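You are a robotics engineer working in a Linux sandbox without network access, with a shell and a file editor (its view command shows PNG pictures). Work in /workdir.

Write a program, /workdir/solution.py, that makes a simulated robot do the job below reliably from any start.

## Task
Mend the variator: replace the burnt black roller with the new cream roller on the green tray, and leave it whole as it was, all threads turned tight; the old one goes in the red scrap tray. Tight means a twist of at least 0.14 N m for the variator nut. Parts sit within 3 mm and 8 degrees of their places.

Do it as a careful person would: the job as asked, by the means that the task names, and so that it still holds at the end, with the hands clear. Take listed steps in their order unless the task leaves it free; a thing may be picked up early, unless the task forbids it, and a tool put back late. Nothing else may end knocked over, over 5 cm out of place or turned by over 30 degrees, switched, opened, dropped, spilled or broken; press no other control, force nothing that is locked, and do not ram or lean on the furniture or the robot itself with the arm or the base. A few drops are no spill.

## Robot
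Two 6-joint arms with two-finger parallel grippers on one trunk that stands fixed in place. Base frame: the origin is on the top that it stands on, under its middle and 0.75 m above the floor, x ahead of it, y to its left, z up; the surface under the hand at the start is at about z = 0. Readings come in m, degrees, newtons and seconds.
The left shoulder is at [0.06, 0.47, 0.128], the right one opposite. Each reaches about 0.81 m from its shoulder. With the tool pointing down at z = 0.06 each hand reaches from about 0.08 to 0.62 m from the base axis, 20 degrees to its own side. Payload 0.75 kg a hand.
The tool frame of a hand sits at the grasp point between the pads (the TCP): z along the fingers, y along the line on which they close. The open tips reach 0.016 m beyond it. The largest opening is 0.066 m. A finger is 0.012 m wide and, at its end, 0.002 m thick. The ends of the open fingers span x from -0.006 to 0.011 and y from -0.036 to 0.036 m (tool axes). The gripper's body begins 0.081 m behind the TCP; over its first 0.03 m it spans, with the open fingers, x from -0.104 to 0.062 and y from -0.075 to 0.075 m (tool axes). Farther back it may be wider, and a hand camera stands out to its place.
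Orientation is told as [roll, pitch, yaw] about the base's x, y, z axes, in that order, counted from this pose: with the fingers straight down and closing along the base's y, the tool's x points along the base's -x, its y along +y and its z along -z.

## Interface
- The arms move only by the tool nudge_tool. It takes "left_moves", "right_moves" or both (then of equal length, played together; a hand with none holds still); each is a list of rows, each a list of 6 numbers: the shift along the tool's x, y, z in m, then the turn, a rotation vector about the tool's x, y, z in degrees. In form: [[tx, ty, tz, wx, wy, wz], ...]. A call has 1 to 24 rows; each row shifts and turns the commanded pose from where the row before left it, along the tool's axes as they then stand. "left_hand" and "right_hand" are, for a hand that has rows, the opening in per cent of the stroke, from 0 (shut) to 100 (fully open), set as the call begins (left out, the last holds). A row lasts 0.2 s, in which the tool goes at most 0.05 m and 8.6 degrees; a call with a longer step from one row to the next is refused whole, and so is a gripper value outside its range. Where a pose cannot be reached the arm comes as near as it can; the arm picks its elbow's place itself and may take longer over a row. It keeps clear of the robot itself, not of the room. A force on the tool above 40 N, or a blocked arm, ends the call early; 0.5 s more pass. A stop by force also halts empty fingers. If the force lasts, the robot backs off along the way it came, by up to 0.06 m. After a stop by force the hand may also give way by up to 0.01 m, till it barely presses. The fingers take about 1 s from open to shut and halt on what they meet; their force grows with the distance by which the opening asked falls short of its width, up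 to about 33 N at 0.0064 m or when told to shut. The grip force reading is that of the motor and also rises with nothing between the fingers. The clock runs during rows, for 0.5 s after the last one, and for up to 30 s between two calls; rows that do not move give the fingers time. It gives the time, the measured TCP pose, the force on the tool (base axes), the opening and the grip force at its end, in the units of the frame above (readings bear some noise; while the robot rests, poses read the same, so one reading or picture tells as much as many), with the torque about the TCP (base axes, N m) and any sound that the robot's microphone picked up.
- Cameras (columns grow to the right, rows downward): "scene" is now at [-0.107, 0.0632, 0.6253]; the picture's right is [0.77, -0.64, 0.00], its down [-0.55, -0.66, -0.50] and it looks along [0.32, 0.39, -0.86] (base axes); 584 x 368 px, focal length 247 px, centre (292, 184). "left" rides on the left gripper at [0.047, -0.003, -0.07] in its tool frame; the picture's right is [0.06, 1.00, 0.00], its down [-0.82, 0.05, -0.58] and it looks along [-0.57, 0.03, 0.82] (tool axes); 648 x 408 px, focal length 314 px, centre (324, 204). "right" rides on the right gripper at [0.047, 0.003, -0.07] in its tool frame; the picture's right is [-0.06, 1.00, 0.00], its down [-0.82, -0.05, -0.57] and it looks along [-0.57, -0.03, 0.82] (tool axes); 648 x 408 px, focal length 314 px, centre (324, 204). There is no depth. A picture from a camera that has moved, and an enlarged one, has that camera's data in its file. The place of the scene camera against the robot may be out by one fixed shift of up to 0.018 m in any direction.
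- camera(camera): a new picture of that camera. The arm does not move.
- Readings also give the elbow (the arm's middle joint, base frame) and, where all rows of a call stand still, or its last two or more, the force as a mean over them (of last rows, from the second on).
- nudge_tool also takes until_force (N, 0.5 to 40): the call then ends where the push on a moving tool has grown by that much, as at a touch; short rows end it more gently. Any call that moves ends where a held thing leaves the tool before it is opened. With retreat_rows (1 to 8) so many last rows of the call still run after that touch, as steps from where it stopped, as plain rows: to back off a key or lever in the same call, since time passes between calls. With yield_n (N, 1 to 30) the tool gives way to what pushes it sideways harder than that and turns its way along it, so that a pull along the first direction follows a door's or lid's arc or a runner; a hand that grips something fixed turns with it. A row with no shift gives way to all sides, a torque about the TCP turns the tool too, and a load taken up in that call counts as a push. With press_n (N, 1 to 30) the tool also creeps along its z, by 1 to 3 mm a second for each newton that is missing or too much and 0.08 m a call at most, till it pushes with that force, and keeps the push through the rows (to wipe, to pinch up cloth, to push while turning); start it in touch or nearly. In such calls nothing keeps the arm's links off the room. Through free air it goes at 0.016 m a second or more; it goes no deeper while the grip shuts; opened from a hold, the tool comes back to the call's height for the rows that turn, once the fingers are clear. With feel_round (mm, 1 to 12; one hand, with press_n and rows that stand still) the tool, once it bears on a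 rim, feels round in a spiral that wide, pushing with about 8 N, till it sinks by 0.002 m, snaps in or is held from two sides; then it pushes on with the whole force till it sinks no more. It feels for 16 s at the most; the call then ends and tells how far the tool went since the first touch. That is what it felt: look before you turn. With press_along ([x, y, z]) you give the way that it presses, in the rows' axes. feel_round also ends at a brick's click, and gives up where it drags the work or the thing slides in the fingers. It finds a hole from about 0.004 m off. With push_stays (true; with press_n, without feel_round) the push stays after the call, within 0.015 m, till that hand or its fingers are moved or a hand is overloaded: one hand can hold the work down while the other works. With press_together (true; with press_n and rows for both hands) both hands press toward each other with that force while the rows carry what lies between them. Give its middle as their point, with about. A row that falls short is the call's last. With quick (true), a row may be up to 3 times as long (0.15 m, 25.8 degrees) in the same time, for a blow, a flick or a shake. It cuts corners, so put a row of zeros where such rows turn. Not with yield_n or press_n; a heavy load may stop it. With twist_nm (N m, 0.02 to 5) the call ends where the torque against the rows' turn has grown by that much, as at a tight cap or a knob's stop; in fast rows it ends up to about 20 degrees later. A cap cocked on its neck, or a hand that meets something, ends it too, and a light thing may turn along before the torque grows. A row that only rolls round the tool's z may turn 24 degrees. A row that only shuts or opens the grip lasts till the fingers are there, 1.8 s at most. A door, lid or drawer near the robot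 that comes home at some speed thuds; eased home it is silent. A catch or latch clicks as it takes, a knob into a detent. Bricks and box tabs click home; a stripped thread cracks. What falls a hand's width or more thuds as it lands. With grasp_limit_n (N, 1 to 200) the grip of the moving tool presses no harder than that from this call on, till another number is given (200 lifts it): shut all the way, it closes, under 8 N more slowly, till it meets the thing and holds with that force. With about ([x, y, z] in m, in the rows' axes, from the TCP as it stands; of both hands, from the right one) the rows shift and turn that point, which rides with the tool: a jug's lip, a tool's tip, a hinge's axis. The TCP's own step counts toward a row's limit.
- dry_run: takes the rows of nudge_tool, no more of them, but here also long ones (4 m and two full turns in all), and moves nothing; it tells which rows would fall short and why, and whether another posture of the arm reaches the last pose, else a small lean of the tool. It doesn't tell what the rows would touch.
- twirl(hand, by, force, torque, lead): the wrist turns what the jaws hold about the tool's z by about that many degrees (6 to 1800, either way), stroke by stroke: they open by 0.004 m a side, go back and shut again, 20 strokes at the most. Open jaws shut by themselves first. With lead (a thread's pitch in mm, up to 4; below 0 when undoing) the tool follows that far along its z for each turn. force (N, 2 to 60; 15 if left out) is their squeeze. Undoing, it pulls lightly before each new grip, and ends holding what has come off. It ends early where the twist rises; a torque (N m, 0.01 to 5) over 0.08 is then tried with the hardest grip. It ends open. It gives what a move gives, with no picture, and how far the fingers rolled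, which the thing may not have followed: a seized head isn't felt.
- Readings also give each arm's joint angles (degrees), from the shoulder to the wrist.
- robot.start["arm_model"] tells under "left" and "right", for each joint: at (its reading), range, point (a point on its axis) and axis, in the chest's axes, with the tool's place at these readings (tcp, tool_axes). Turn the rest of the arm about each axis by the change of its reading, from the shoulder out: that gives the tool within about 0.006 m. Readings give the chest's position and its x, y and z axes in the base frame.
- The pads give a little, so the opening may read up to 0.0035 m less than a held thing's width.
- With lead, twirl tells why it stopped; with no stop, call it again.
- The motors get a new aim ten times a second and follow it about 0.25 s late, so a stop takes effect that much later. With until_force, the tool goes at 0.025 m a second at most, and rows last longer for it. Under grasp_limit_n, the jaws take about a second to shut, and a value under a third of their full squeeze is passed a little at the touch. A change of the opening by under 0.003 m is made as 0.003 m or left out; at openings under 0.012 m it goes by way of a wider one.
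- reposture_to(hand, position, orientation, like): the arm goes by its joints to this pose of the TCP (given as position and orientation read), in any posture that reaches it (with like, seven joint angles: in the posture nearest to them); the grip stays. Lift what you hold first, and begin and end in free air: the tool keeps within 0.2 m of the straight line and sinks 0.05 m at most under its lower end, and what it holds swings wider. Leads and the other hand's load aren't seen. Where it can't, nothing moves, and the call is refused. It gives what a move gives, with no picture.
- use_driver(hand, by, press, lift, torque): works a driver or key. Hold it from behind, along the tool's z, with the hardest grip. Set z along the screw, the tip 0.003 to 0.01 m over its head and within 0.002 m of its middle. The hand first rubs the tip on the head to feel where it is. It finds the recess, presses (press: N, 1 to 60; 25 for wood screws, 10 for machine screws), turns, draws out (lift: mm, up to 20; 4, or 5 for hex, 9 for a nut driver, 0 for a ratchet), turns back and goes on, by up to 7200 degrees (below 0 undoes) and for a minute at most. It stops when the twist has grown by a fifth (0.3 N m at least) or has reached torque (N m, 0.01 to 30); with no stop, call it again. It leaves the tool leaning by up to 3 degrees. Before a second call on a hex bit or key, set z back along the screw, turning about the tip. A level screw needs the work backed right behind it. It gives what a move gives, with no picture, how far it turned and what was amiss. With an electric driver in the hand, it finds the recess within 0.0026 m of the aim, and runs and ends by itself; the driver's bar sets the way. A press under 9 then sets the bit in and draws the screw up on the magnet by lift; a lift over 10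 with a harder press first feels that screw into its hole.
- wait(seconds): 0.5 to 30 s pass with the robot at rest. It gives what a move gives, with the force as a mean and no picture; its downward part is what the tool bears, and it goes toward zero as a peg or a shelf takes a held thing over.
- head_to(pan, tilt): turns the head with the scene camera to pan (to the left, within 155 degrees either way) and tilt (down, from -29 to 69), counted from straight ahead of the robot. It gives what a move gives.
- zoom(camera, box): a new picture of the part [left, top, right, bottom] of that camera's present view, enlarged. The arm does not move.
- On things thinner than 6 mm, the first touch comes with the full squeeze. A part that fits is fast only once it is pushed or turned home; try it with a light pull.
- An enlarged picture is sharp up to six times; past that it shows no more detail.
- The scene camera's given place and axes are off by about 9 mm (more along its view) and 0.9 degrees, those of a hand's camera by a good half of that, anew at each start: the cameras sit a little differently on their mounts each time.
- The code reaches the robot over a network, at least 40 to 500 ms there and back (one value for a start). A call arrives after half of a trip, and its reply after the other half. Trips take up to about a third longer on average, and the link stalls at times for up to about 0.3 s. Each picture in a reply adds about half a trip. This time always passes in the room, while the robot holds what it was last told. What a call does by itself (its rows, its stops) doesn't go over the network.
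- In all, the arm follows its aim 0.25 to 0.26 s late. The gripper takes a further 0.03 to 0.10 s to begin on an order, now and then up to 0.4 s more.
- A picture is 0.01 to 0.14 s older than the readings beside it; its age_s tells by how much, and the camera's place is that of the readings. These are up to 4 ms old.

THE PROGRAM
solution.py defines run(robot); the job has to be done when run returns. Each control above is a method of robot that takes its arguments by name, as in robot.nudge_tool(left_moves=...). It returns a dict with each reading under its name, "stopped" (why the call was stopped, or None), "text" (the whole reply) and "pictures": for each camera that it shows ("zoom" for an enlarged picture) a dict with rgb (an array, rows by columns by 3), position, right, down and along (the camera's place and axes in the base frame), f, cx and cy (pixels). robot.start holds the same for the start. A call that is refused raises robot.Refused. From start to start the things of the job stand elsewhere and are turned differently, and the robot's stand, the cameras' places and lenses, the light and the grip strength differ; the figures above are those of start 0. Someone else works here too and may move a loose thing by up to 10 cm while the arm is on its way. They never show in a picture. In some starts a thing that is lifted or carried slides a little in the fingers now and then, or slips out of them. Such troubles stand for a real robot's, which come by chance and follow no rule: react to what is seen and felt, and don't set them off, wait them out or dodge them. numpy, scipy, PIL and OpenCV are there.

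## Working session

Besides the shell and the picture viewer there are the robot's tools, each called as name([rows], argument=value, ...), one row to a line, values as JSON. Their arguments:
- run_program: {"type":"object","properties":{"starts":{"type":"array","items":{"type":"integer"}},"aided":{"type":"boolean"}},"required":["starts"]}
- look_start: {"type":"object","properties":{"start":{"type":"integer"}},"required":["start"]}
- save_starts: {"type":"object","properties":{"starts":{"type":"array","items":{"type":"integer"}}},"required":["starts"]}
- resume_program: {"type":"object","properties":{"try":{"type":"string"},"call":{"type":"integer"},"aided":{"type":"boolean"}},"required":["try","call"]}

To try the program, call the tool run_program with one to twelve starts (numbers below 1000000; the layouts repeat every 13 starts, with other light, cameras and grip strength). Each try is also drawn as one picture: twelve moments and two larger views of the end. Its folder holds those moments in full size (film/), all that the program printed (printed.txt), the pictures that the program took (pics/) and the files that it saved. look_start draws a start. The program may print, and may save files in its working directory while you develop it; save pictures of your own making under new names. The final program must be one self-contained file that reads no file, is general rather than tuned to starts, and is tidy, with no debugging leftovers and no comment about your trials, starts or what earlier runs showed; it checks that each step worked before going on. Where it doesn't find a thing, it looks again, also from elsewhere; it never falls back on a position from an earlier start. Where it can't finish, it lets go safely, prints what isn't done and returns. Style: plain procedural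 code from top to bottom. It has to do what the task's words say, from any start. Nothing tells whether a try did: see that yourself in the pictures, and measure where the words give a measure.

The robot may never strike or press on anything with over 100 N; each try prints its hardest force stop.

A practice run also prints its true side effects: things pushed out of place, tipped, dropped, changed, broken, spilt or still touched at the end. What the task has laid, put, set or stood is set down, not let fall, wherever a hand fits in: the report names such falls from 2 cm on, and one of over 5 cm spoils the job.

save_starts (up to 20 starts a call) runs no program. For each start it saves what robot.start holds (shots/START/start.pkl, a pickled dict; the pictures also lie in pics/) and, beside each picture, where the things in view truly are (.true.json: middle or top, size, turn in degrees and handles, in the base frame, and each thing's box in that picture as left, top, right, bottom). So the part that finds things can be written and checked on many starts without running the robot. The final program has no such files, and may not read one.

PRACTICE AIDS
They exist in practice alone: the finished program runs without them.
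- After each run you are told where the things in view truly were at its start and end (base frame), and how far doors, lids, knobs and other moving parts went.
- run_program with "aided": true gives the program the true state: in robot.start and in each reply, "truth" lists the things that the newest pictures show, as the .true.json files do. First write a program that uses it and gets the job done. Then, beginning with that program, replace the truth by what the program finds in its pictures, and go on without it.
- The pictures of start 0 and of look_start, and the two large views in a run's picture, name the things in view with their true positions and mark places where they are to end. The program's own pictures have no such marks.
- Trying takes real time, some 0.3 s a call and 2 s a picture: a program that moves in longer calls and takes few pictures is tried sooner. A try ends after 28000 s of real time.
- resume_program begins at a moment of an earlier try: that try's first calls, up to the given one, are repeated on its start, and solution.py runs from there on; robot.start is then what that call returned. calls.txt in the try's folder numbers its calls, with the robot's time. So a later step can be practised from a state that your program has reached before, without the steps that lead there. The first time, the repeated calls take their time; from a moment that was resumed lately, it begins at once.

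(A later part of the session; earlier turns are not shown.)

resume_program(try="066_start151", call=452, aided=false)

```text
start 151: the program ran to its end; ended at 799 s after 54 calls; force stops 0; side effects: none; picture: runs/069_start151/film.png
truly, at the start (base frame, m): variator pulley on its stand middle [0.138, 0.31, 0.045], turned -72.0 degrees; cream roller middle [0.19, 0.104, 0.014], turned 167.0 degrees; ramp plate middle [0.138, 0.31, 0.057], turned -72.0 degrees; variator nut middle [0.138, 0.31, 0.08], turned -72.0 degrees; scrap top [0.334, 0.153, 0.004], turned -82.0 degrees; clutch pressure plate middle [0.49, -0.328, 0.017], turned -80.0 degrees; cardboard scrap middle [0.53, -0.541, 0.001], turned -90.0 degrees; blue flat screwdriver middle [0.545, -0.361, 0.009], turned 93.0 degrees; worn brake shoe middle [0.475, -0.31, 0.013], turned 38.0 degrees; emery stick middle [0.394, -0.27, 0.003], turned 8.0 degrees; gear lever middle [0.629, -0.365, 0.026], turned -88.0 degrees; primary gear middle [0.666, -0.446, 0.059], turned -12.0 degrees; starter motor middle [0.661, -0.363, 0.036], turned -117.0 degrees; clutch plate middle [0.618, -0.29, 0.039], turned -72.0 degrees; float bowl middle [0.425, -0.187, 0.018], turned -120.0 degrees; finned cylinder middle [0.688, -0.445, 0.022], turned 105.0 degrees
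truly, at the end (base frame, m): variator pulley on its stand middle [0.138, 0.31, 0.045], turned -72.0 degrees; ramp plate middle [0.138, 0.31, 0.057], turned -72.0 degrees; spacer collar middle [0.138, 0.31, 0.069], turned -73.0 degrees; variator nut middle [0.138, 0.31, 0.081], turned -52.0 degrees; burnt black roller middle [0.332, 0.152, 0.014], turned -2.0 degrees; scrap top [0.334, 0.153, 0.004], turned -82.0 degrees; green tray middle [0.189, 0.105, 0.006], turned -105.0 degrees; clutch pressure plate middle [0.49, -0.328, 0.017], turned -80.0 degrees; cardboard scrap middle [0.53, -0.541, 0.001], turned -90.0 degrees; blue flat screwdriver middle [0.545, -0.361, 0.009], turned 93.0 degrees; worn brake shoe middle [0.475, -0.31, 0.013], turned 38.0 degrees; red scrap tray middle [0.334, 0.153, 0.009], turned -82.0 degrees; emery stick middle [0.394, -0.27, 0.003], turned 8.0 degrees; gear lever middle [0.629, -0.365, 0.026], turned -88.0 degrees; primary gear middle [0.666, -0.446, 0.059], turned -12.0 degrees; starter motor middle [0.661, -0.363, 0.036], turned -117.0 degrees
truly, parts that move: choke lever turns from 0 (shut) to 45 (open) degrees: -0 at the start, -0 to -0 on the way, -0 at the end; fuel tap lever turns from 0 (shut) to 90 (open) degrees: 0 at the start, 0 to 0 on the way, 0 at the end
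foot 0.0745 twist at rest 0.04
166:-0.20 168:-0.21 170:-0.16 172:-0.15 174:-0.14 176:-0.14 178:-0.09 -180:-0.05 -178:-0.05 -175:-0.01 -174:-0.03 -171:-0.02 -169:-0.09 -167:-0.01 -165:-0.05 -163:-0.03 -162:-0.04 -159:-0.04 -151:-0.02 -143:0.00 -136:-0.05 -127:-0.03 -119:-0.09 -111:-0.05 -103:-0.04 -95:0.01 -87:-0.03 -80:-0.07
```

resume_program(try="066_start157", call=445, aided=false)

```text
start 157: the program ran to its end; ended at 645 s after 53 calls; force stops 0; side effects: none; picture: runs/070_start157/film.png
truly, at the start (base frame, m): variator pulley on its stand middle [0.305, 0.31, 0.045], turned -86.0 degrees; cream roller middle [0.207, 0.102, 0.014], turned 156.0 degrees; ramp plate middle [0.305, 0.31, 0.057], turned -86.0 degrees; spacer collar middle [0.305, 0.31, 0.069], turned -86.0 degrees; variator nut middle [0.305, 0.31, 0.08], turned -86.0 degrees; scrap top [0.359, 0.154, 0.004], turned -173.0 degrees; clutch pressure plate middle [0.49, -0.328, 0.017], turned -80.0 degrees; cardboard scrap middle [0.53, -0.541, 0.001], turned -90.0 degrees; blue flat screwdriver middle [0.545, -0.361, 0.009], turned 93.0 degrees; worn brake shoe middle [0.475, -0.31, 0.013], turned 38.0 degrees; emery stick middle [0.394, -0.27, 0.003], turned 8.0 degrees; gear lever middle [0.629, -0.365, 0.026], turned -88.0 degrees; primary gear middle [0.666, -0.446, 0.059], turned -12.0 degrees; starter motor middle [0.661, -0.363, 0.036], turned -117.0 degrees; clutch plate middle [0.618, -0.29, 0.039], turned -72.0 degrees; float bowl middle [0.425, -0.187, 0.018], turned -120.0 degrees
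truly, at the end (base frame, m): variator pulley on its stand middle [0.305, 0.31, 0.045], turned -86.0 degrees; ramp plate middle [0.305, 0.31, 0.057], turned -86.0 degrees; spacer collar middle [0.305, 0.31, 0.069], turned -88.0 degrees; variator nut middle [0.305, 0.31, 0.081], turned -90.0 degrees; burnt black roller middle [0.35, 0.154, 0.014], turned -2.0 degrees; scrap top [0.359, 0.154, 0.004], turned -173.0 degrees; red scrap tray middle [0.359, 0.154, 0.009], turned -173.0 degrees; steel brake shoe middle [0.517, 0.22, 0.051], turned 45.0 degrees; clutch pressure plate middle [0.49, -0.328, 0.017], turned -80.0 degrees; green tray middle [0.206, 0.105, 0.006], turned -116.0 degrees; cardboard scrap middle [0.53, -0.541, 0.001], turned -90.0 degrees; blue flat screwdriver middle [0.545, -0.361, 0.009], turned 93.0 degrees; worn brake shoe middle [0.475, -0.31, 0.013], turned 38.0 degrees; ignition coil middle [0.524, 0.168, 0.037], turned -128.0 degrees; emery stick middle [0.394, -0.27, 0.003], turned 8.0 degrees; gear lever middle [0.629, -0.365, 0.026], turned -88.0 degrees
foot 0.0731 twist at rest -0.05
-173:-0.25 -172:-0.28 -169:-0.26 -167:-0.27 -165:-0.24 -163:-0.21 -161:-0.21 -159:-0.20 -156:-0.18 -154:-0.15 -152:-0.12 -150:-0.10 -148:-0.08 -146:-0.02 -143:-0.05 -141:-0.05 -140:-0.05 -138:-0.06 -129:-0.04 -122:-0.04 -114:-0.07 -106:-0.05 -97:-0.04 -90:-0.04 -81:-0.01 -73:-0.05 -65:0.00 -57:-0.03
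```

```bash
cd /workdir && cp dev/old/final65.py solution.py && cmp solution.py dev/old/final65.py && echo restored; ls runs/066_start151; grep -c . runs/066_start151/calls.txt; ls -d runs/*/ | wc -l; cat > /tmp/tq.py <<'EOF'
import glob, pickle, os, numpy as np, math
from scipy.spatial.transform import Rotation
rows=[]
for d in sorted(glob.glob('/workdir/runs/0*')):
    f=d+'/moves.pkl'
    if not os.path.exists(f) or not os.path.exists(d+'/log.txt'): continue
    t=open(d+'/log.txt').read()
    if 'MARK screw on the nut' not in t or 'MARK check the scrap' not in t: continue
    seg=t[t.index('MARK screw on the nut'):t.index('MARK check the scrap')]
    out=[]
    prev=None
    for l in seg.split('\n'):
        if l.startswith('  #') and ' Tz ' in l:
            w=l.split()
            yaw=float(w[w.index('yaw')+1].split('/')[0]); tz=float(w[w.index('Tz')+1]); wd=float(w[w.index('w')+1])
            if prev is not None and yaw<prev-1 and wd<0.028: out.append((round(yaw-prev),tz))
            prev=yaw
    print(os.path.basename(d), ' '.join('%d:%.2f'%o for o in out))
EOF
python /tmp/tq.py | tail -n 70
```

```text
restored
calls.txt
film
film.png
pics
printed.txt
solution.py
452
226
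031_start31 -328:-0.05 -300:0.00 -300:0.04 -300:0.00 -300:0.03 -301:0.01 -300:0.05 -18:-0.02 -6:0.20 -6:0.27
033_start25 -328:0.02 -300:0.03 -300:0.02 -301:0.02 -300:0.04 -301:0.01 -301:0.03 -16:-0.04 -6:0.15 -6:0.22 -6:0.25 -6:0.50
034_start36 -328:0.02 -300:-0.01 -300:0.05 -300:0.04 -301:0.07 -301:0.05 -301:0.05 -19:-0.03 -6:0.18 -6:0.25 -6:0.26
034_start37 -328:0.00 -300:0.04 -301:0.00 -300:0.07 -300:0.03 -300:0.01 -301:-0.01 -15:-0.03 -6:0.16 -6:0.23 -6:0.22 -6:0.40
034_start38 -328:-0.01 -301:0.03 -300:0.00 -300:0.02 -301:0.04 -300:0.05 -301:0.03 -17:-0.03 -6:0.17 -6:0.27
034_start40 -328:0.06 -300:0.03 -300:0.00 -300:0.02 -300:0.02 -300:0.04 -300:0.02 -18:0.01 -6:0.20 -6:0.27
034_start41 -116:-0.01 -328:0.07 -300:0.03 -301:0.03 -301:0.00 -300:0.04 -301:0.03 -300:0.03 -18:-0.01 -6:0.20 -6:0.27
034_start42 -328:-0.02 -300:0.04 -301:-0.01 -300:0.02 -301:0.03 -301:-0.01 -300:0.00 -18:-0.03 -6:0.19 -6:0.24 -6:0.26
034_start43 -328:0.02 -301:-0.01 -300:0.03 -300:-0.02 -301:0.01 -301:0.01 -301:0.03 -16:-0.04 -6:0.19 -6:0.23 -6:0.30
036_start45 -328:0.00 -301:0.04 -300:0.02 -301:0.04 -300:0.02 -300:0.01 -301:0.04 -17:0.01 -6:0.18 -6:0.25 -6:0.27
037_start46 -328:0.03 -301:0.05 -300:0.04 -301:0.00 -301:0.09 -301:0.04 -300:0.00 -16:0.01 -6:0.15 -6:0.26
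038_start53 -328:0.02 -300:-0.03 -300:0.01 -301:-0.02 -300:0.04 -301:0.04 -300:0.01 -17:0.01 -6:0.14 -6:0.20 -6:0.28
038_start54 -328:0.02 -301:0.05 -300:0.08 -301:0.04 -301:-0.01 -301:0.04 -301:0.02 -16:-0.01 -6:0.20 -6:0.25 -6:0.28
038_start55 -328:0.04 -301:0.06 -300:0.04 -301:0.01 -300:0.04 -300:0.03 -301:0.06 -18:-0.02 -6:0.23 -6:0.28
038_start58 -220:-0.02 -328:0.07 -301:0.05 -301:0.07 -301:-0.02 -301:0.03 -301:0.06 -301:0.03 -27:-0.03 -6:0.13 -6:0.20 -6:0.28
038_start60 -220:-0.01 -7:-0.01 -60:-0.04 -328:0.02 -300:0.03 -301:0.05 -301:0.01 -301:0.06 -301:0.01 -301:0.05 -17:-0.02 -6:0.20 -6:0.24 -6:0.25 -6:0.42
038_start62 -328:0.01 -300:0.07 -300:0.07 -300:0.07 -301:0.06 -300:0.04 -300:0.03 -14:0.00 -6:0.17 -6:0.25 -6:0.28
039_start57 -328:0.03 -300:-0.01 -300:0.01 -300:0.02 -300:0.06 -300:0.07 -300:0.04 -17:-0.02 -6:0.15 -6:0.22 -6:0.26
040_start61 -328:0.01 -301:0.00 -301:0.05 -301:0.04 -301:0.09 -301:0.02 -300:0.00 -21:-0.04 -6:0.26
041_start63 -328:0.03 -301:0.03 -300:0.04 -301:0.01 -300:-0.02 -300:0.02 -300:0.04 -14:-0.01 -6:0.16 -6:0.23 -6:0.24 -6:0.30
041_start65 -328:0.05 -301:0.01 -300:0.05 -300:0.02 -300:0.06 -301:0.00 -301:0.05 -14:0.02 -6:0.16 -6:0.23 -6:0.27
041_start67 -328:0.03 -301:0.01 -301:0.04 -301:0.03 -301:0.04 -301:0.01 -301:0.00 -17:-0.05 -6:0.18 -6:0.25 -6:0.31
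041_start69 -328:0.04 -301:0.02 -300:0.02 -300:0.05 -301:0.06 -301:0.07 -301:0.04 -15:-0.06 -6:0.16 -6:0.21 -6:0.23 -6:0.34
041_start70 -328:0.04 -300:0.02 -301:0.04 -300:0.03 -301:0.03 -300:0.03 -301:0.03 -15:-0.01 -6:0.17 -6:0.25 -6:0.27
041_start71 -328:0.03 -301:-0.01 -300:0.02 -301:0.02 -301:0.01 -301:0.03 -300:0.08 -13:-0.02 -6:0.15 -6:0.22 -6:0.33
041_start72 -60:0.04 -328:0.09 -300:0.02 -301:0.01 -301:0.05 -301:0.03 -301:0.01 -300:0.05 -16:0.02 -6:0.19 -6:0.25 -6:0.28
042_start73 -328:0.02 -300:0.01 -300:0.08 -301:0.03 -301:0.05 -301:0.01 -301:0.07 -16:-0.02 -6:0.16 -6:0.24 -6:0.30
042_start74 -328:0.03 -300:0.04 -301:0.03 -301:0.05 -301:-0.04 -300:0.02 -301:0.02 -13:-0.04 -6:0.18 -6:0.24 -6:0.30
042_start75 -328:0.03 -301:0.01 -300:0.05 -301:0.02 -300:0.07 -300:0.03 -301:0.05 -14:0.00 -6:0.16 -6:0.23 -6:0.23 -6:0.33
042_start76 -328:0.02 -300:0.05 -301:0.06 -301:0.03 -300:0.03 -300:0.07 -301:0.02 -14:-0.01 -6:0.13 -6:0.21 -6:0.23 -6:0.32
042_start77 -328:0.01 -301:0.02 -301:-0.02 -300:0.01 -300:0.04 -301:0.05 -301:0.02 -19:-0.03 -6:0.21 -6:0.22 -6:0.24 -6:0.59
042_start78 -328:0.02 -301:0.02 -300:0.04 -301:0.01 -301:0.01 -300:0.02 -300:0.07 -18:-0.02 -6:0.20 -6:0.25 -6:0.27
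042_start79 -328:0.04 -301:0.04 -300:0.07 -302:0.00 -300:0.05 -301:0.05 -301:0.05 -13:-0.01 -6:0.16 -6:0.22 -6:0.23 -6:0.32
042_start80 -328:0.07 -300:0.04 -301:0.05 -301:0.03 -301:0.02 -300:0.04 -300:-0.01 -16:-0.05 -6:0.20 -6:0.27
042_start81 -60:0.02 -328:0.02 -300:0.03 -300:0.03 -301:-0.01 -301:0.00 -300:0.02 -301:-0.01 -18:-0.03 -6:0.16 -6:0.23 -6:0.25 -6:0.50
042_start82 -328:0.05 -300:0.00 -301:0.04 -301:0.05 -300:0.06 -300:0.06 -300:0.08 -16:-0.03 -6:0.20 -6:0.23 -6:0.22 -6:0.45
042_start83 -328:0.02 -300:0.07 -300:0.03 -301:0.04 -300:0.05 -301:0.03 -301:0.00 -21:-0.01 -6:0.19 -6:0.24 -6:0.26
042_start84 -328:0.03 -300:0.04 -301:0.08 -301:0.04 -300:0.03 -301:0.02 -301:0.04 -17:-0.02 -6:0.21 -6:0.23 -6:0.27
046_start86 -328:0.03 -300:0.02 -301:0.05 -301:0.12 -301:0.03 -301:0.01 -301:0.03 -14:0.01 -6:0.20 -6:0.22 -6:0.28
048_start94 -328:0.02 -301:0.05 -300:-0.02 -300:0.02 -300:-0.01 -300:0.00 -300:0.02 -16:-0.04 -6:0.18 -6:0.24 -6:0.28
049_start92 -328:0.00 -300:0.02 -300:0.05 -300:0.02 -301:0.02 -300:0.02 -301:-0.01 -16:-0.03 -6:0.17 -6:0.24 -6:0.24 -6:0.44
050_start85 -328:0.04 -300:0.06 -301:0.04 -300:0.07 -300:0.06 -301:0.01 -300:0.05 -18:0.01 -6:0.21 -6:0.29
051_start87 -328:0.01 -300:0.06 -300:0.05 -301:0.07 -300:-0.02 -301:0.02 -301:0.01 -19:-0.01 -6:0.29
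053_start88 -328:0.06 -300:0.05 -301:0.02 -300:0.06 -301:0.01 -301:0.05 -301:0.05 -19:-0.06 -6:0.20 -6:0.26
054_start90 -328:0.00 -300:0.04 -301:0.03 -300:0.03 -300:0.04 -300:0.04 -300:0.03 -19:-0.06 -6:0.19 -6:0.29
055_start93 -328:0.07 -300:0.04 -301:-0.01 -300:-0.02 -301:0.05 -301:0.05 -301:0.08 -14:-0.02 -6:0.20 -6:0.22 -6:0.25 -6:0.41
056_start112 -220:0.00 -45:0.02 -328:0.05 -300:0.05 -301:0.05 -301:0.02 -301:0.06 -302:-0.01 -301:0.01 -15:-0.03 -6:0.18 -6:0.23 -6:0.24 -6:0.30
056_start113 -328:0.02 -300:0.05 -300:0.02 -300:0.01 -301:0.04 -300:0.05 -301:0.06 -17:-0.01 -6:0.19 -6:0.30
056_start114 -328:0.04 -301:0.03 -301:0.02 -300:0.04 -300:0.04 -301:0.02 -301:0.00 -20:-0.01 -6:0.21 -6:0.29
056_start115 -328:0.03 -301:0.00 -300:0.01 -300:0.05 -301:0.03 -300:0.00 -301:0.07 -19:-0.02 -6:0.25 -6:0.27
056_start116 -328:0.00 -300:0.05 -301:0.02 -300:0.03 -301:0.01 -300:0.00 -301:-0.03 -18:-0.07 -6:0.19 -6:0.25 -6:0.23 -6:0.48
056_start117 -220:0.00 -328:0.03 -300:-0.01 -301:0.04 -300:0.05 -300:0.03 -300:0.04 -300:0.05 -14:-0.05 -6:0.16 -6:0.22 -6:0.27
056_start119 -220:0.06 -25:-0.01 -328:0.01 -300:0.05 -301:0.01 -301:0.02 -301:0.04 -301:0.01 -300:-0.02 -15:0.02 -6:0.22 -6:0.20 -6:0.26
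056_start120 -328:0.01 -301:-0.03 -300:0.04 -301:0.04 -301:0.01 -301:0.02 -301:-0.01 -17:-0.02 -6:0.19 -6:0.28
056_start121 -328:0.00 -301:0.04 -301:-0.01 -301:0.06 -300:0.04 -300:0.03 -301:0.03 -16:-0.03 -6:0.20 -6:0.24 -6:0.23 -6:0.46
056_start122 -328:-0.01 -300:-0.01 -301:0.03 -301:0.04 -301:0.05 -300:0.06 -300:0.00 -14:-0.04 -6:0.14 -6:0.24 -6:0.29
056_start123 -328:0.02 -301:0.04 -300:0.01 -301:0.00 -301:0.08 -301:-0.01 -300:0.07 -16:-0.01 -6:0.16 -6:0.25 -6:0.31
057_start118 -328:0.02 -300:0.02 -301:0.02 -301:-0.03 -300:0.02 -301:-0.01 -300:0.05 -15:-0.04 -6:0.15 -6:0.21 -6:0.25 -6:0.47
058_start112 -220:-0.04 -328:0.07 -301:0.00 -300:0.04 -300:0.03 -300:0.05 -301:0.04 -300:-0.02 -15:-0.03 -6:0.18 -6:0.22 -6:0.29
059_start124 -328:0.05 -301:0.07 -301:0.06 -301:0.05 -300:0.03 -301:0.08 -301:0.06 -15:-0.01 -6:0.20 -6:0.21 -6:0.31
059_start125 -328:0.08 -302:0.06 -301:0.07 -301:0.01 -302:0.02 -301:0.00 -301:0.05 -13:-0.03 -6:0.13 -6:0.24 -6:0.29
059_start126 -328:0.00 -301:0.05 -300:-0.03 -301:0.05 -301:0.06 -300:0.06 -301:-0.01 -14:0.03 -6:0.21 -6:0.24 -6:0.32
059_start127 -328:0.03 -300:0.00 -300:0.03 -300:0.05 -300:0.06 -300:0.00 -301:0.04 -18:-0.05 -6:0.19 -6:0.23 -6:0.24 -6:0.55
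059_start128 -328:0.03 -300:0.01 -300:0.03 -301:0.03 -300:0.04 -300:0.03 -300:0.06 -15:-0.04 -6:0.17 -6:0.20 -6:0.29
059_start130 -328:0.04 -301:0.02 -300:0.04 -300:0.03 -300:0.04 -301:0.01 -301:0.03 -14:0.01 -6:0.21 -6:0.29
059_start131 -328:0.01 -301:0.04 -300:0.02 -300:0.04 -300:-0.02 -300:0.00 -300:0.05 -13:-0.02 -6:0.20 -6:0.21 -6:0.30
059_start132 -328:0.02 -300:0.02 -300:0.04 -301:0.03 -301:0.07 -301:0.04 -300:-0.02 -14:-0.02 -6:0.16 -6:0.20 -6:0.29
059_start133 -328:0.02 -300:0.05 -301:-0.01 -301:0.01 -301:0.01 -301:0.03 -300:-0.02 -19:-0.04 -6:0.21 -6:0.26
059_start134 -328:0.04 -301:0.01 -300:0.01 -300:-0.01 -301:0.03 -301:-0.01 -301:0.00 -15:-0.03 -6:0.18 -6:0.22 -6:0.22 -6:0.33
059_start135 -328:0.02 -301:0.04 -300:0.02 -301:0.00 -300:0.03 -300:0.00 -300:0.04 -15:-0.06 -6:0.16 -6:0.26
```

```bash
cd /workdir && sed -n 420,880p solution.py
```

```text
    for _ in range(60):
        miss = p - here()
        if miss[2] > -0.0006:
            return True
        down = min(stride, max(-0.5 * miss[2], min(-miss[2], 0.002)))
        aside = np.clip(0.65 * miss[:2], -0.4 * down, 0.4 * down) * (steer and S['sinking'])
        top = S['goal'][2] if S['sinking'] else min(S['goal'][2], here()[2] + 0.001)
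        goal = (*(S['goal'][:2] + aside), top - down)
        guard = dict(until_force=12) if down > 0.004 else {}
        if not move(goal, step=0.005, **guard) or upward_force() > touch:
            return False
        if S['goal'][2] < here()[2] - 0.025:
            break
    S['goal'] = here()
    command_afresh()
    raise Trouble('the hand does not get down there')


def touch_down(depth, stride=0.0015):
    """Goes on straight down by depth at the most; whether the hand met something."""
    return not descend(here() - depth * UP, False, stride, np.clip(upward_force() + 3, 3, TOUCH))


def go_up(by, force=18):
    return move((*S['goal'][:2], here()[2] + by + 0.006), step=0.005, until_force=force)


def feel_in():
    """Circles under a light push until the held part drops past the edge that it rests on."""
    note(S['robot'].nudge_tool(left_moves=[[0.0] * 6] * 2, press_n=4, feel_round=2.5))
    S['goal'] = here()
    command_afresh()
    check_hold()


def shut():
    move(opening=0, rest=4)
    return S['width']


def release(by=0.012):
    S['held'] = None
    move(opening=S['width'] + by, rest=3)


# ---------------------------------------------------------------- the hand camera

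NOMINAL_MOUNT = pose(turn([-0.49031, -0.46187, 1.45964]), (0.04732, -0.00287, -0.06993))


def given_camera(pic):
    axes = np.stack([pic['right'], pic['down'], pic['along']], 1)
    return pose(Rotation.from_matrix(axes).as_matrix(), pic['position'])


def finger_corners(width, side):
    return (FINGER + (0, width / 2, 0)) * (1, side, 1)


def finger_outline(width):
    parts = []
    for side in (-1, 1):
        near, far, back, inner = finger_corners(width, side)
        parts += [segment(near, back, 24, 0.03), segment(near, far, 8, 0.2, 0.9), segment(far, inner, 30, 0.03)]
    return np.concatenate(parts)


def cover_fingers(pic):
    covered = np.zeros(pic['rgb'].shape[:2], np.uint8)
    for side in (-1, 1):
        near, far, back, inner = pixels(pic, apply(inverse(S['mount']), finger_corners(pic['width'], side)))
        shape = [near, far, far + 3 * (inner - far), near + 4 * (back - near)]
        cv2.fillPoly(covered, [np.round(shape).astype(np.int32)], 255)
    pic['covered'] = cv2.dilate(covered, np.ones((5, 5), np.uint8))


def photo(centre=None, radius=None):
    """A picture of the hand camera; with a centre and radius in the base frame, enlarged to show that."""
    if centre is None:
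        pic = dict(S['robot'].camera(camera='left')['pictures']['left'])
    else:
        w, h = S['lens']['size']
        P = apply(inverse(hand() @ S['mount']), centre)
        size = np.array([w, h]) * np.clip(2 * radius * S['lens']['f'] / max(P[2], 0.02) / h, 0.25, 1)
        corner = np.clip(pixels(S['lens'], P) - size / 2, 0, (w, h) - size)
        box = [int(round(v)) for v in (*corner, *(corner + size))]
        pic = dict(S['robot'].zoom(camera='left', box=box)['pictures']['zoom'])
    pic['read'], pic['width'] = given_camera(pic) @ inverse(NOMINAL_MOUNT), S['width']
    cover_fingers(pic)
    return pic


def camera_of(pic):
    return corrected(pic['read']) @ S['mount']


def fit_mount(pics):
    """Finds where the camera sits on the gripper from the fingers' outlines."""
    views = [({k: v for k, v in pic.items() if k != 'covered'}, finger_outline(pic['width'])) for pic in pics]
    poses = inverse(NOMINAL_MOUNT) @ changes(grid(*[span(0.011, 0.001)] * 3, [0]))
    score = sum(support(pic, poses, outline[::3], 2.0) for pic, outline in views)
    fits = []
    for _ in range(4):
        start = poses[score.argmax()]
        score[np.linalg.norm(poses[:, :3, 3] - start[:3, 3], axis=1) < 0.003] = 0
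        fits.append(refine(views, start, [0.003] * 3 + [0.7] * 3, (5, 4, 3, 2, 2)))
    M, quality = max(fits, key=lambda found: found[1])
    return inverse(M), quality


def level_by(pic, M):
    """Corrects the hand's lean and height by a thing seen at M whose frame stands upright on the bench."""
    seen = camera_of(pic) @ M
    swing = turn_z(bearing(pic['read'][:3, 3]))
    S['error'] = swing.T @ between(seen[:3, 2], UP) @ swing @ S['error']
    shift = -(camera_of(pic) @ M)[2, 3]
    S['rise'] += shift
    S['goal'] = S['goal'] + shift * UP


# ---------------------------------------------------------------- the parts' outlines
# Each is given in the part's own frame (origin at its foot, z up) for an eye at a place in that frame.

def flank(radius, low, high, eye, count=24):
    """The sides of an upright cylinder and the near half of its foot."""
    if math.hypot(eye[0], eye[1]) < 1.1 * radius:
        return np.zeros((0, 2, 3))
    facing = math.degrees(math.atan2(eye[1], eye[0]))
    half = math.degrees(math.acos(radius / math.hypot(eye[0], eye[1])))
    ends = [turn_z(facing + side * half)[:2, 0] * radius for side in (-1, 1)]
    return np.concatenate([ring(radius, low, count // 2, start=facing - half, end=facing + half)] +
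                          [segment((*end, low), (*end, high), count // 6, 0.1, 0.9) for end in ends])


def unhidden(outline, eye, solid):
    """The part of an outline from which the way to the eye is not blocked by a solid."""
    way = eye - outline[:, 0]
    way /= np.linalg.norm(way, axis=1, keepdims=True)
    return outline[~solid(outline[:, None, 0] + way[:, None] * np.arange(0.003, 0.08, 0.002)[:, None]).any(1)]


def nut_top():
    """The hexagon and the bore, at the size that they appear to have in this run's pictures."""
    size = np.median(S['nut sizes'])
    flat = segment((0.011 * size, -0.00635, 0.013), (0.011 * size, 0.00635, 0.013), 8, 0.1, 0.9)
    return np.concatenate([sixfold(flat), ring(0.0064 * size, 0.013, 24)])


def nut_outline(eye):
    return np.concatenate([nut_top(), flank(0.0135, 0.001, 0.002, eye)[:12]])


def collar_outline(eye):
    rings = [ring(0.012, 0.009, 40), ring(0.0097, 0.009, 28), ring(0.0088, 0.008, 28)]
    return np.concatenate(rings + [flank(0.0125, 0.0007, 0.0083, eye)])


def plate_holes():
    return sixfold(ring(0.00475, 0.002, 16, turn_z(30)[:2, 0] * 0.038))


def plate_rings(count):
    """The rim, and the top of the boss."""
    return np.concatenate([ring(0.054, 0.002, count), ring(0.0135, 0.014, 32), ring(0.0097, 0.014, 26)])


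def plate_outline(eye):
    return np.concatenate([plate_rings(66), plate_holes()])


def cylinder(radius, length, middle, eye, face=()):
    """A chamfered cylinder about the z of the pose middle; face gives the radii of rings on its ends."""
    x, y, z = apply(inverse(middle), eye)
    facing, half = math.degrees(math.atan2(y, x)), math.degrees(math.acos(min(1.0, radius / math.hypot(x, y))))
    sides = [turn_z(facing + side * half)[:2, 0] * radius for side in (-1, 1) if half > 45]
    parts = [segment((*side, -0.4 * length), (*side, 0.4 * length), 14) for side in sides]
    inner, outer = (radius - CHAMFER, length / 2), (radius, length / 2 - CHAMFER)
    r, h = outer if abs(z) > math.hypot(x, y) else inner
    near, far = (dict(start=facing + side - 75, end=facing + side + 75) for side in (0, 180))
    for end in (-1, 1):
        if end * z > 0.2 * math.hypot(x, y):
            parts += [ring(inner[0], end * inner[1], 16, **near), ring(r, end * h, 16, **far)]
            parts += [ring(inside, end * length / 2, 24) for inside in face]
        elif sides:
            parts.append(ring(r, end * h, 16, **near))
    return moved(middle, np.concatenate(parts))


def roller_outline(eye):
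    return cylinder(0.01, 0.015, pose(turn([-math.pi / 2, 0, 0]), 0.01 * UP), eye)


def leaning_roller(angle, **shape):
    """The shape of a roller whose axis leans from the vertical toward -x."""
    rise = 0.01 * math.sin(math.radians(angle)) + 0.0075 * math.cos(math.radians(angle))
    middle = pose(turn_y(-angle), rise * UP)
    skin = np.r_[ring(0.0082, 0.0075, 24), ring(0.01, 0, 24 if angle else 0, start=-40, end=40)][:, 0]
    return dict(shape, outline=lambda eye: cylinder(0.01, 0.015, middle, eye, (0.007, 0.0035)), radius=0.014,
                middle=rise, width=0.02, tips=rise - 0.0025, skin=apply(middle, skin))


def collar_on_edge_outline(eye):
    return cylinder(0.0125, 0.009, pose(turn_y(90), 0.0125 * UP), eye)


def upturned_nut_outline(eye):
    return np.concatenate([ring(0.0132, 0.013, 72), ring(0.0067, 0.013, 36)])


def in_nut(P):
    r, z = np.hypot(P[..., 0], P[..., 1]), P[..., 2]
    return (z > 0) & (z < 0.013) & (r < np.where(z < 0.0025, 0.0135, 0.0115))


def leaning_nut(angle, phase, **shape):
    """The shape of the nut when it rests on the edge of its flange, with its top toward x."""
    sine = math.sin(math.radians(angle))
    lying = pose(turn_y(angle) @ turn_z(phase), (-0.0065 * sine, 0, 0.0138 * sine))
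    corner = segment((0.011, 0.00635, 0.003), (0.011, 0.00635, 0.012), 6)
    flange = np.concatenate([ring(0.0133, 0.0, 40), ring(0.0134, 0.0015, 40), ring(0.0067, 0.0, 24)])

    def outline(eye):
        edges = np.concatenate([nut_top(), sixfold(corner), flange])
        return moved(lying, unhidden(edges, apply(inverse(lying), eye), in_nut))

    return dict(shape, outline=outline, radius=0.016, middle=0.013, period=360, width=0.026, tips=0.009 * sine,
                ahead=PAD, tilt=min(angle, 50))


def leaning_collar(angle):
    """The shape of the collar when one side of it is propped up; it faces toward x."""
    rise = 0.0125 * math.sin(math.radians(angle)) + 0.0045 * math.cos(math.radians(angle))
    middle = pose(turn_y(angle), rise * UP)
    return dict(outline=lambda eye: cylinder(0.0125, 0.009, middle, eye, (0.0097,)), radius=0.015, middle=rise,
                period=360, width=0.025, tips=rise - 0.005, ahead=PAD, tilt=angle, lean=10.0, perch=0.014,
                skin=apply(middle, ring(0.0108, 0.0045, 24)[:, 0]))


def leaning_plate(angle):
    """The shape of the plate when one side of it is propped up; it faces toward x."""
    tilt, rise = min(angle, 25), 0.054 * math.sin(math.radians(angle))
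    tips = turn_y(angle) @ UP * (0.005 + 0.006 * math.sin(math.radians(tilt)))
    outline = moved(pose(turn_y(angle), (-tips[0], 0, rise)), plate_rings(90))
    return dict(outline=lambda eye: outline, radius=0.05, middle=rise + 0.009, period=360, width=0.028,
                tips=rise + tips[2], ahead=PAD, pitch=angle - tilt, tilt=tilt, lean=4.0, sure=0.5, perch=0.06)


def in_shaft(P):
    r, z = np.hypot(P[..., 0], P[..., 1]), P[..., 2]
    return (r < 0.0065) & (z < SHAFT_TOP) | (r < 0.009) & (z < 0.072)


def in_open_pulley(P):
    r, z = np.hypot(P[..., 0], P[..., 1]), P[..., 2]
    a = np.radians(wrap(np.degrees(np.arctan2(P[..., 1], P[..., 0])), 60))
    rollers = (np.hypot(r * np.cos(a) - POCKET_RING, z - 0.04) < 0.0105) & (np.abs(r * np.sin(a)) < 0.008)
    return rollers | in_shaft(P) | (r < 0.0125) & (z < 0.047)


def shaft_tip():
    return ring(0.005, SHAFT_TOP, 32)


def open_outline(eye):
    """The variator without its plate: rim, pockets, boss and shaft."""
    walls = [segment((0.0225, -0.008, 0.04), (0.0225, 0.008, 0.04), 6, 0.1, 0.9)]
    for y in (-0.0108, 0.0108):
        walls += [segment((0.024, y, 0.04), (0.0516, y, 0.04), 10, 0.1, 0.9)]
    parts = [sixfold(np.concatenate(walls)), ring(0.056, 0.041, 70), ring(0.0596, 0.041, 90), ring(0.0125, 0.0467, 24)]
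    return np.concatenate([unhidden(np.concatenate(parts), eye, in_open_pulley), shaft_tip()])


def closed_outline(eye):
    """The variator with its plate on."""
    plate = np.concatenate([ring(0.054, 0.002, 120), plate_holes()])
    return unhidden(moved(pose(t=SEAT['plate'] * UP), plate), eye, in_shaft)


# radius and middle: the ball that holds the outline; period: the turn after which the part looks the same;
# width, tips, ahead: how it is gripped (the fingertips' height over its foot, its axis along the tool's x);
# skin: points that show its colour; lean: how far it may lean; sure: the match from which a lost part is found;
# pitch, tilt: to set a fallen part right, the hand leans one way to grip it and the other way to put it down;
# perch: how far from the shaft it may hang on it.
SHAPES = {
    'open': dict(outline=open_outline, radius=0.05, middle=0.045, period=60),
    'closed': dict(outline=closed_outline, radius=0.046, middle=0.052, period=60),
    'nut': dict(outline=nut_outline, radius=0.016, middle=0.008, period=60, width=0.022, tips=0.0056, ahead=0.0),
    'collar': dict(outline=collar_outline, radius=0.015, middle=0.005, period=0, width=0.025, tips=0.003, ahead=PAD,
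                   skin=ring(0.0108, 0.009, 24)[:, 0]),
    'plate': dict(outline=plate_outline, radius=0.046, middle=0.002, period=60, width=0.028, tips=0.005, ahead=PAD,
                  lean=2.0, sure=0.46),
    'roller': dict(outline=roller_outline, radius=0.014, middle=0.01, period=180, width=0.015, tips=0.0125, ahead=PAD,
                   skin=grid(span(0.004, 0.002), span(0.004, 0.002), [0.0195])),
    'nut upside down': dict(outline=upturned_nut_outline, radius=0.016, middle=0.01, period=0, width=0.026,
                            tips=0.005, ahead=0.0, pitch=30, tilt=50, sure=0.5),
    'nut on its side': leaning_nut(103, 0, pitch=10, lean=3.0, sure=0.43),
    'nut on a corner': leaning_nut(94, 30, pitch=10, lean=3.0, sure=0.43),
    'nut askew': leaning_nut(22, 0, lean=12.0, perch=0.012),
    'nut aslant': leaning_nut(26, 30, lean=12.0, perch=0.012),
    'collar askew': leaning_collar(22), 'collar aslant': leaning_collar(45),
    'collar on edge': dict(outline=collar_on_edge_outline, radius=0.015, middle=0.0125, period=180, width=0.025,
                           tips=0.009, ahead=PAD, tilt=50, skin=grid(span(0.003, 0.001), span(0.004, 0.002), [0.024])),
    'roller on end': leaning_roller(0, period=0, ahead=0.002, pitch=30, tilt=50),
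    'roller steep': leaning_roller(30, period=360, ahead=PAD, tilt=50, lean=10.0, sure=0.48),
    'roller aslant': leaning_roller(45, period=360, ahead=PAD, tilt=45, lean=10.0, sure=0.48),
    'plate askew': leaning_plate(8), 'plate aslant': leaning_plate(16), 'plate steep': leaning_plate(25),
    'plate steeper': leaning_plate(34), 'plate steepest': leaning_plate(43),
}


def kind(name):
    return name.split()[-1]


def shape_of(name):
    """The shape of a part as it lies at present."""
    return SHAPES[S['lies'].get(name, kind(name))]


def fit(pic, name, guess, reach, rise=0.002, swing=30, lean=1.0):
    """A part's pose in the camera frame and the fit's quality. The guess (base frame) may be off by reach
    sideways, by rise in height, by swing degrees in yaw and by lean degrees."""
    shape, M = shape_of(name), inverse(camera_of(pic)) @ guess
    swing, lean = min(swing, shape['period'] / 2), max(lean, shape.get('lean', 0))
    outline = shape['outline'](inverse(M)[:3, 3])
    scale = pic['f'] / np.linalg.norm(apply(M, shape['middle'] * UP))
    step = max(4 / scale, reach / 10)
    poses = M @ changes(grid(span(reach, step), span(reach, step), span(rise, 2 * step),
                             span(swing, math.degrees(1.5 * step / shape['radius']))))
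    score = support(pic, poses, outline[::max(1, len(outline) // 60)], step * scale * 0.6)
    starts, fits = [M], []
    for _ in range(4):
        starts.append(poses[score.argmax()])
        score[np.linalg.norm(poses[:, :3, 3] - starts[-1][:3, 3], axis=1) < 2.5 * step] = 0
    freedom = [2 * step, 2 * step, max(rise, 0.001), lean, lean, 4 if shape['period'] else 0.01]
    for M in starts:
        fits.append(refine([(pic, shape['outline'](inverse(M)[:3, 3]))], M, freedom,
                           (max(7, 1.5 * step * scale), 6, 4, 3, 2, 2), shape['middle'] * UP))
    M, quality = max(fits, key=lambda found: found[1])
    return M, quality


def upright(name, M):
    """A part's pose, set level about its middle."""
    middle = shape_of(name)['middle'] * UP
    return standing(*(apply(M, middle) - middle), yaw_of(M))


def picture_of(name, guess, reach):
    return photo(apply(guess, shape_of(name)['middle'] * UP), shape_of(name)['radius'] + reach)


# ---------------------------------------------------------------- finding by colour

def tint(colours, channel):
    """How far red (0), green (1) or blue (2) stands out from the other two."""
    colours = colours.astype(np.float32)
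    return (colours[..., channel] - np.delete(colours, channel, -1).max(-1)) / (colours.max(-1) + 20)


def is_tray(colours, colour):
    return tint(colours, 0) > 0.36 if colour == 'red' else tint(colours, 1) > 0.1


def from_above(pic, camera, centre, reach, step):
    """A square of the bench: its points, their colours, and whether they are in view."""
    axis = span(reach, step)
    points = (centre + grid(axis, axis, [0])).reshape(len(axis), len(axis), 3)
    uv = pixels(pic, apply(inverse(camera), points))
    return points, sample(pic['rgb'], uv), in_view(pic, uv)


def find_tray(pic, camera, colour, centre, reach):
    """The pose of the red or the green tray within reach of a place, or None."""
    points, colours, seen = from_above(pic, camera, np.array([*centre[:2], 0.012]), reach + 0.07, 0.002)
    votes = (np.where(is_tray(colours, colour), 1, -1) * seen).astype(np.float32)
    patch, best, tray = grid(span(0.07, 0.002), span(0.07, 0.002), [0]), 0.0, None
    for yaw in range(0, 90, 10):
        size = np.abs(patch @ turn_z(yaw)).max(1).reshape(71, 71)
        kernel = np.select([size < 0.040, size < 0.052], [1.0, -1.0])
        score = cv2.filter2D(votes, -1, kernel / np.abs(kernel).sum(), borderType=cv2.BORDER_CONSTANT)
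        if score.max() > best:
            best, tray = score.max(), standing(*points.reshape(-1, 3)[score.argmax(), :2], TRAY_FLOOR, yaw)
    return tray if best > 0.28 else None


def find_stand(pic, camera, yaw):
    """Where the variator stands, told by the near side of its blue foot, or None."""
    spots = grid(span(BENCH_REACH, 0.003), span(BENCH_REACH, 0.003), [0]) + BENCH_MIDDLE
    facing = np.degrees(np.arctan2(camera[1, 3] - spots[:, 1], camera[0, 3] - spots[:, 0]))
    poses = inverse(camera) @ changes(np.c_[spots, facing])

    def blue(radius, z):
        arc = ring(radius, z, 16, start=-70, end=70)[:, 0]
        uv = pixels(pic, arc @ np.swapaxes(poses[:, :3, :3], 1, 2) + poses[:, None, :3, 3])
        return np.clip(tint(sample(pic['rgb'], uv), 2), 0, 0.2).mean(1)

    score = blue(0.059, 0.013) - blue(0.07, 0.0)
    return standing(*spots[score.argmax()], yaw) if score.max() > 0.065 else None


# ---------------------------------------------------------------- looking

def on_axis(z):
    return apply(S['variator'], z * UP)


def on_variator(p, margin=0.0):
    return np.linalg.norm(p[:2] - on_axis(0)[:2]) < 0.06 + margin


def skin_colours(pic, M, shape):
    return sample(pic['rgb'], pixels(pic, apply(inverse(camera_of(pic)) @ M, shape['skin']))).astype(float)


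def has_colour(name, pic, M):
    """Tells the brass collar from other rings, and the two rollers from each other and from grey metal."""
    if name == 'collar':
        red, green, blue = skin_colours(pic, M, shape_of(name)).T
        return np.median((green - blue) / (red + 20)) > 0.2
    if kind(name) == 'roller':
        shades = skin_colours(pic, M, shape_of(name)).sum(1) / S['cream']
        return np.mean(shades > 0.65) > 0.4 if name == 'new roller' else np.mean(shades < 0.65) > 0.6
    return True


def sight(name, guess, reach, **spread):
    """A part's pose in the base frame from a new picture, how well it matches (0 to 1), and the picture."""
    pic = picture_of(name, guess, reach)
    M, quality = fit(pic, name, guess, reach, **spread)
    M = camera_of(pic) @ M
    return upright(name, M), quality - 0.04 * max(lean_of(M) - max(3, shape_of(name).get('lean', 0)), 0), pic


def is_match(name, quality):
    return quality > (0.33 if 'tilt' in shape_of(name) else 0.4 if name == 'plate' else 0.5)


def see(name, guess, reach, **spread):
    M, quality, _ = sight(name, guess, reach, **spread)
    if not is_match(name, quality):
        lose(name, guess)
        raise Trouble(f'the {name} is not where it was')
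    return M


def see_variator(reach=0.004, rise=0.002, lean=1.0, swing=6, least=0.55):
    """Measures anew where the variator stands and how the hand leans; returns the picture."""
    name = 'open' if 'plate' in S['off'] else 'closed'
    for spread in ((reach, rise, swing, lean), (max(reach, 0.015), max(rise, 0.004), 30, max(lean, 2.0))):
        pic = picture_of(name, S['variator'], spread[0])
        M, quality = fit(pic, name, S['variator'], *spread)
        if quality > least:
            level_by(pic, M)
            seen = camera_of(pic) @ M
            S['variator'] = standing(*apply(seen, 0.06 * UP)[:2], 0, yaw_of(seen))
            return pic
    raise Trouble('the variator is not where it was')


def over_variator(yaw, opening, height=0.125):
```

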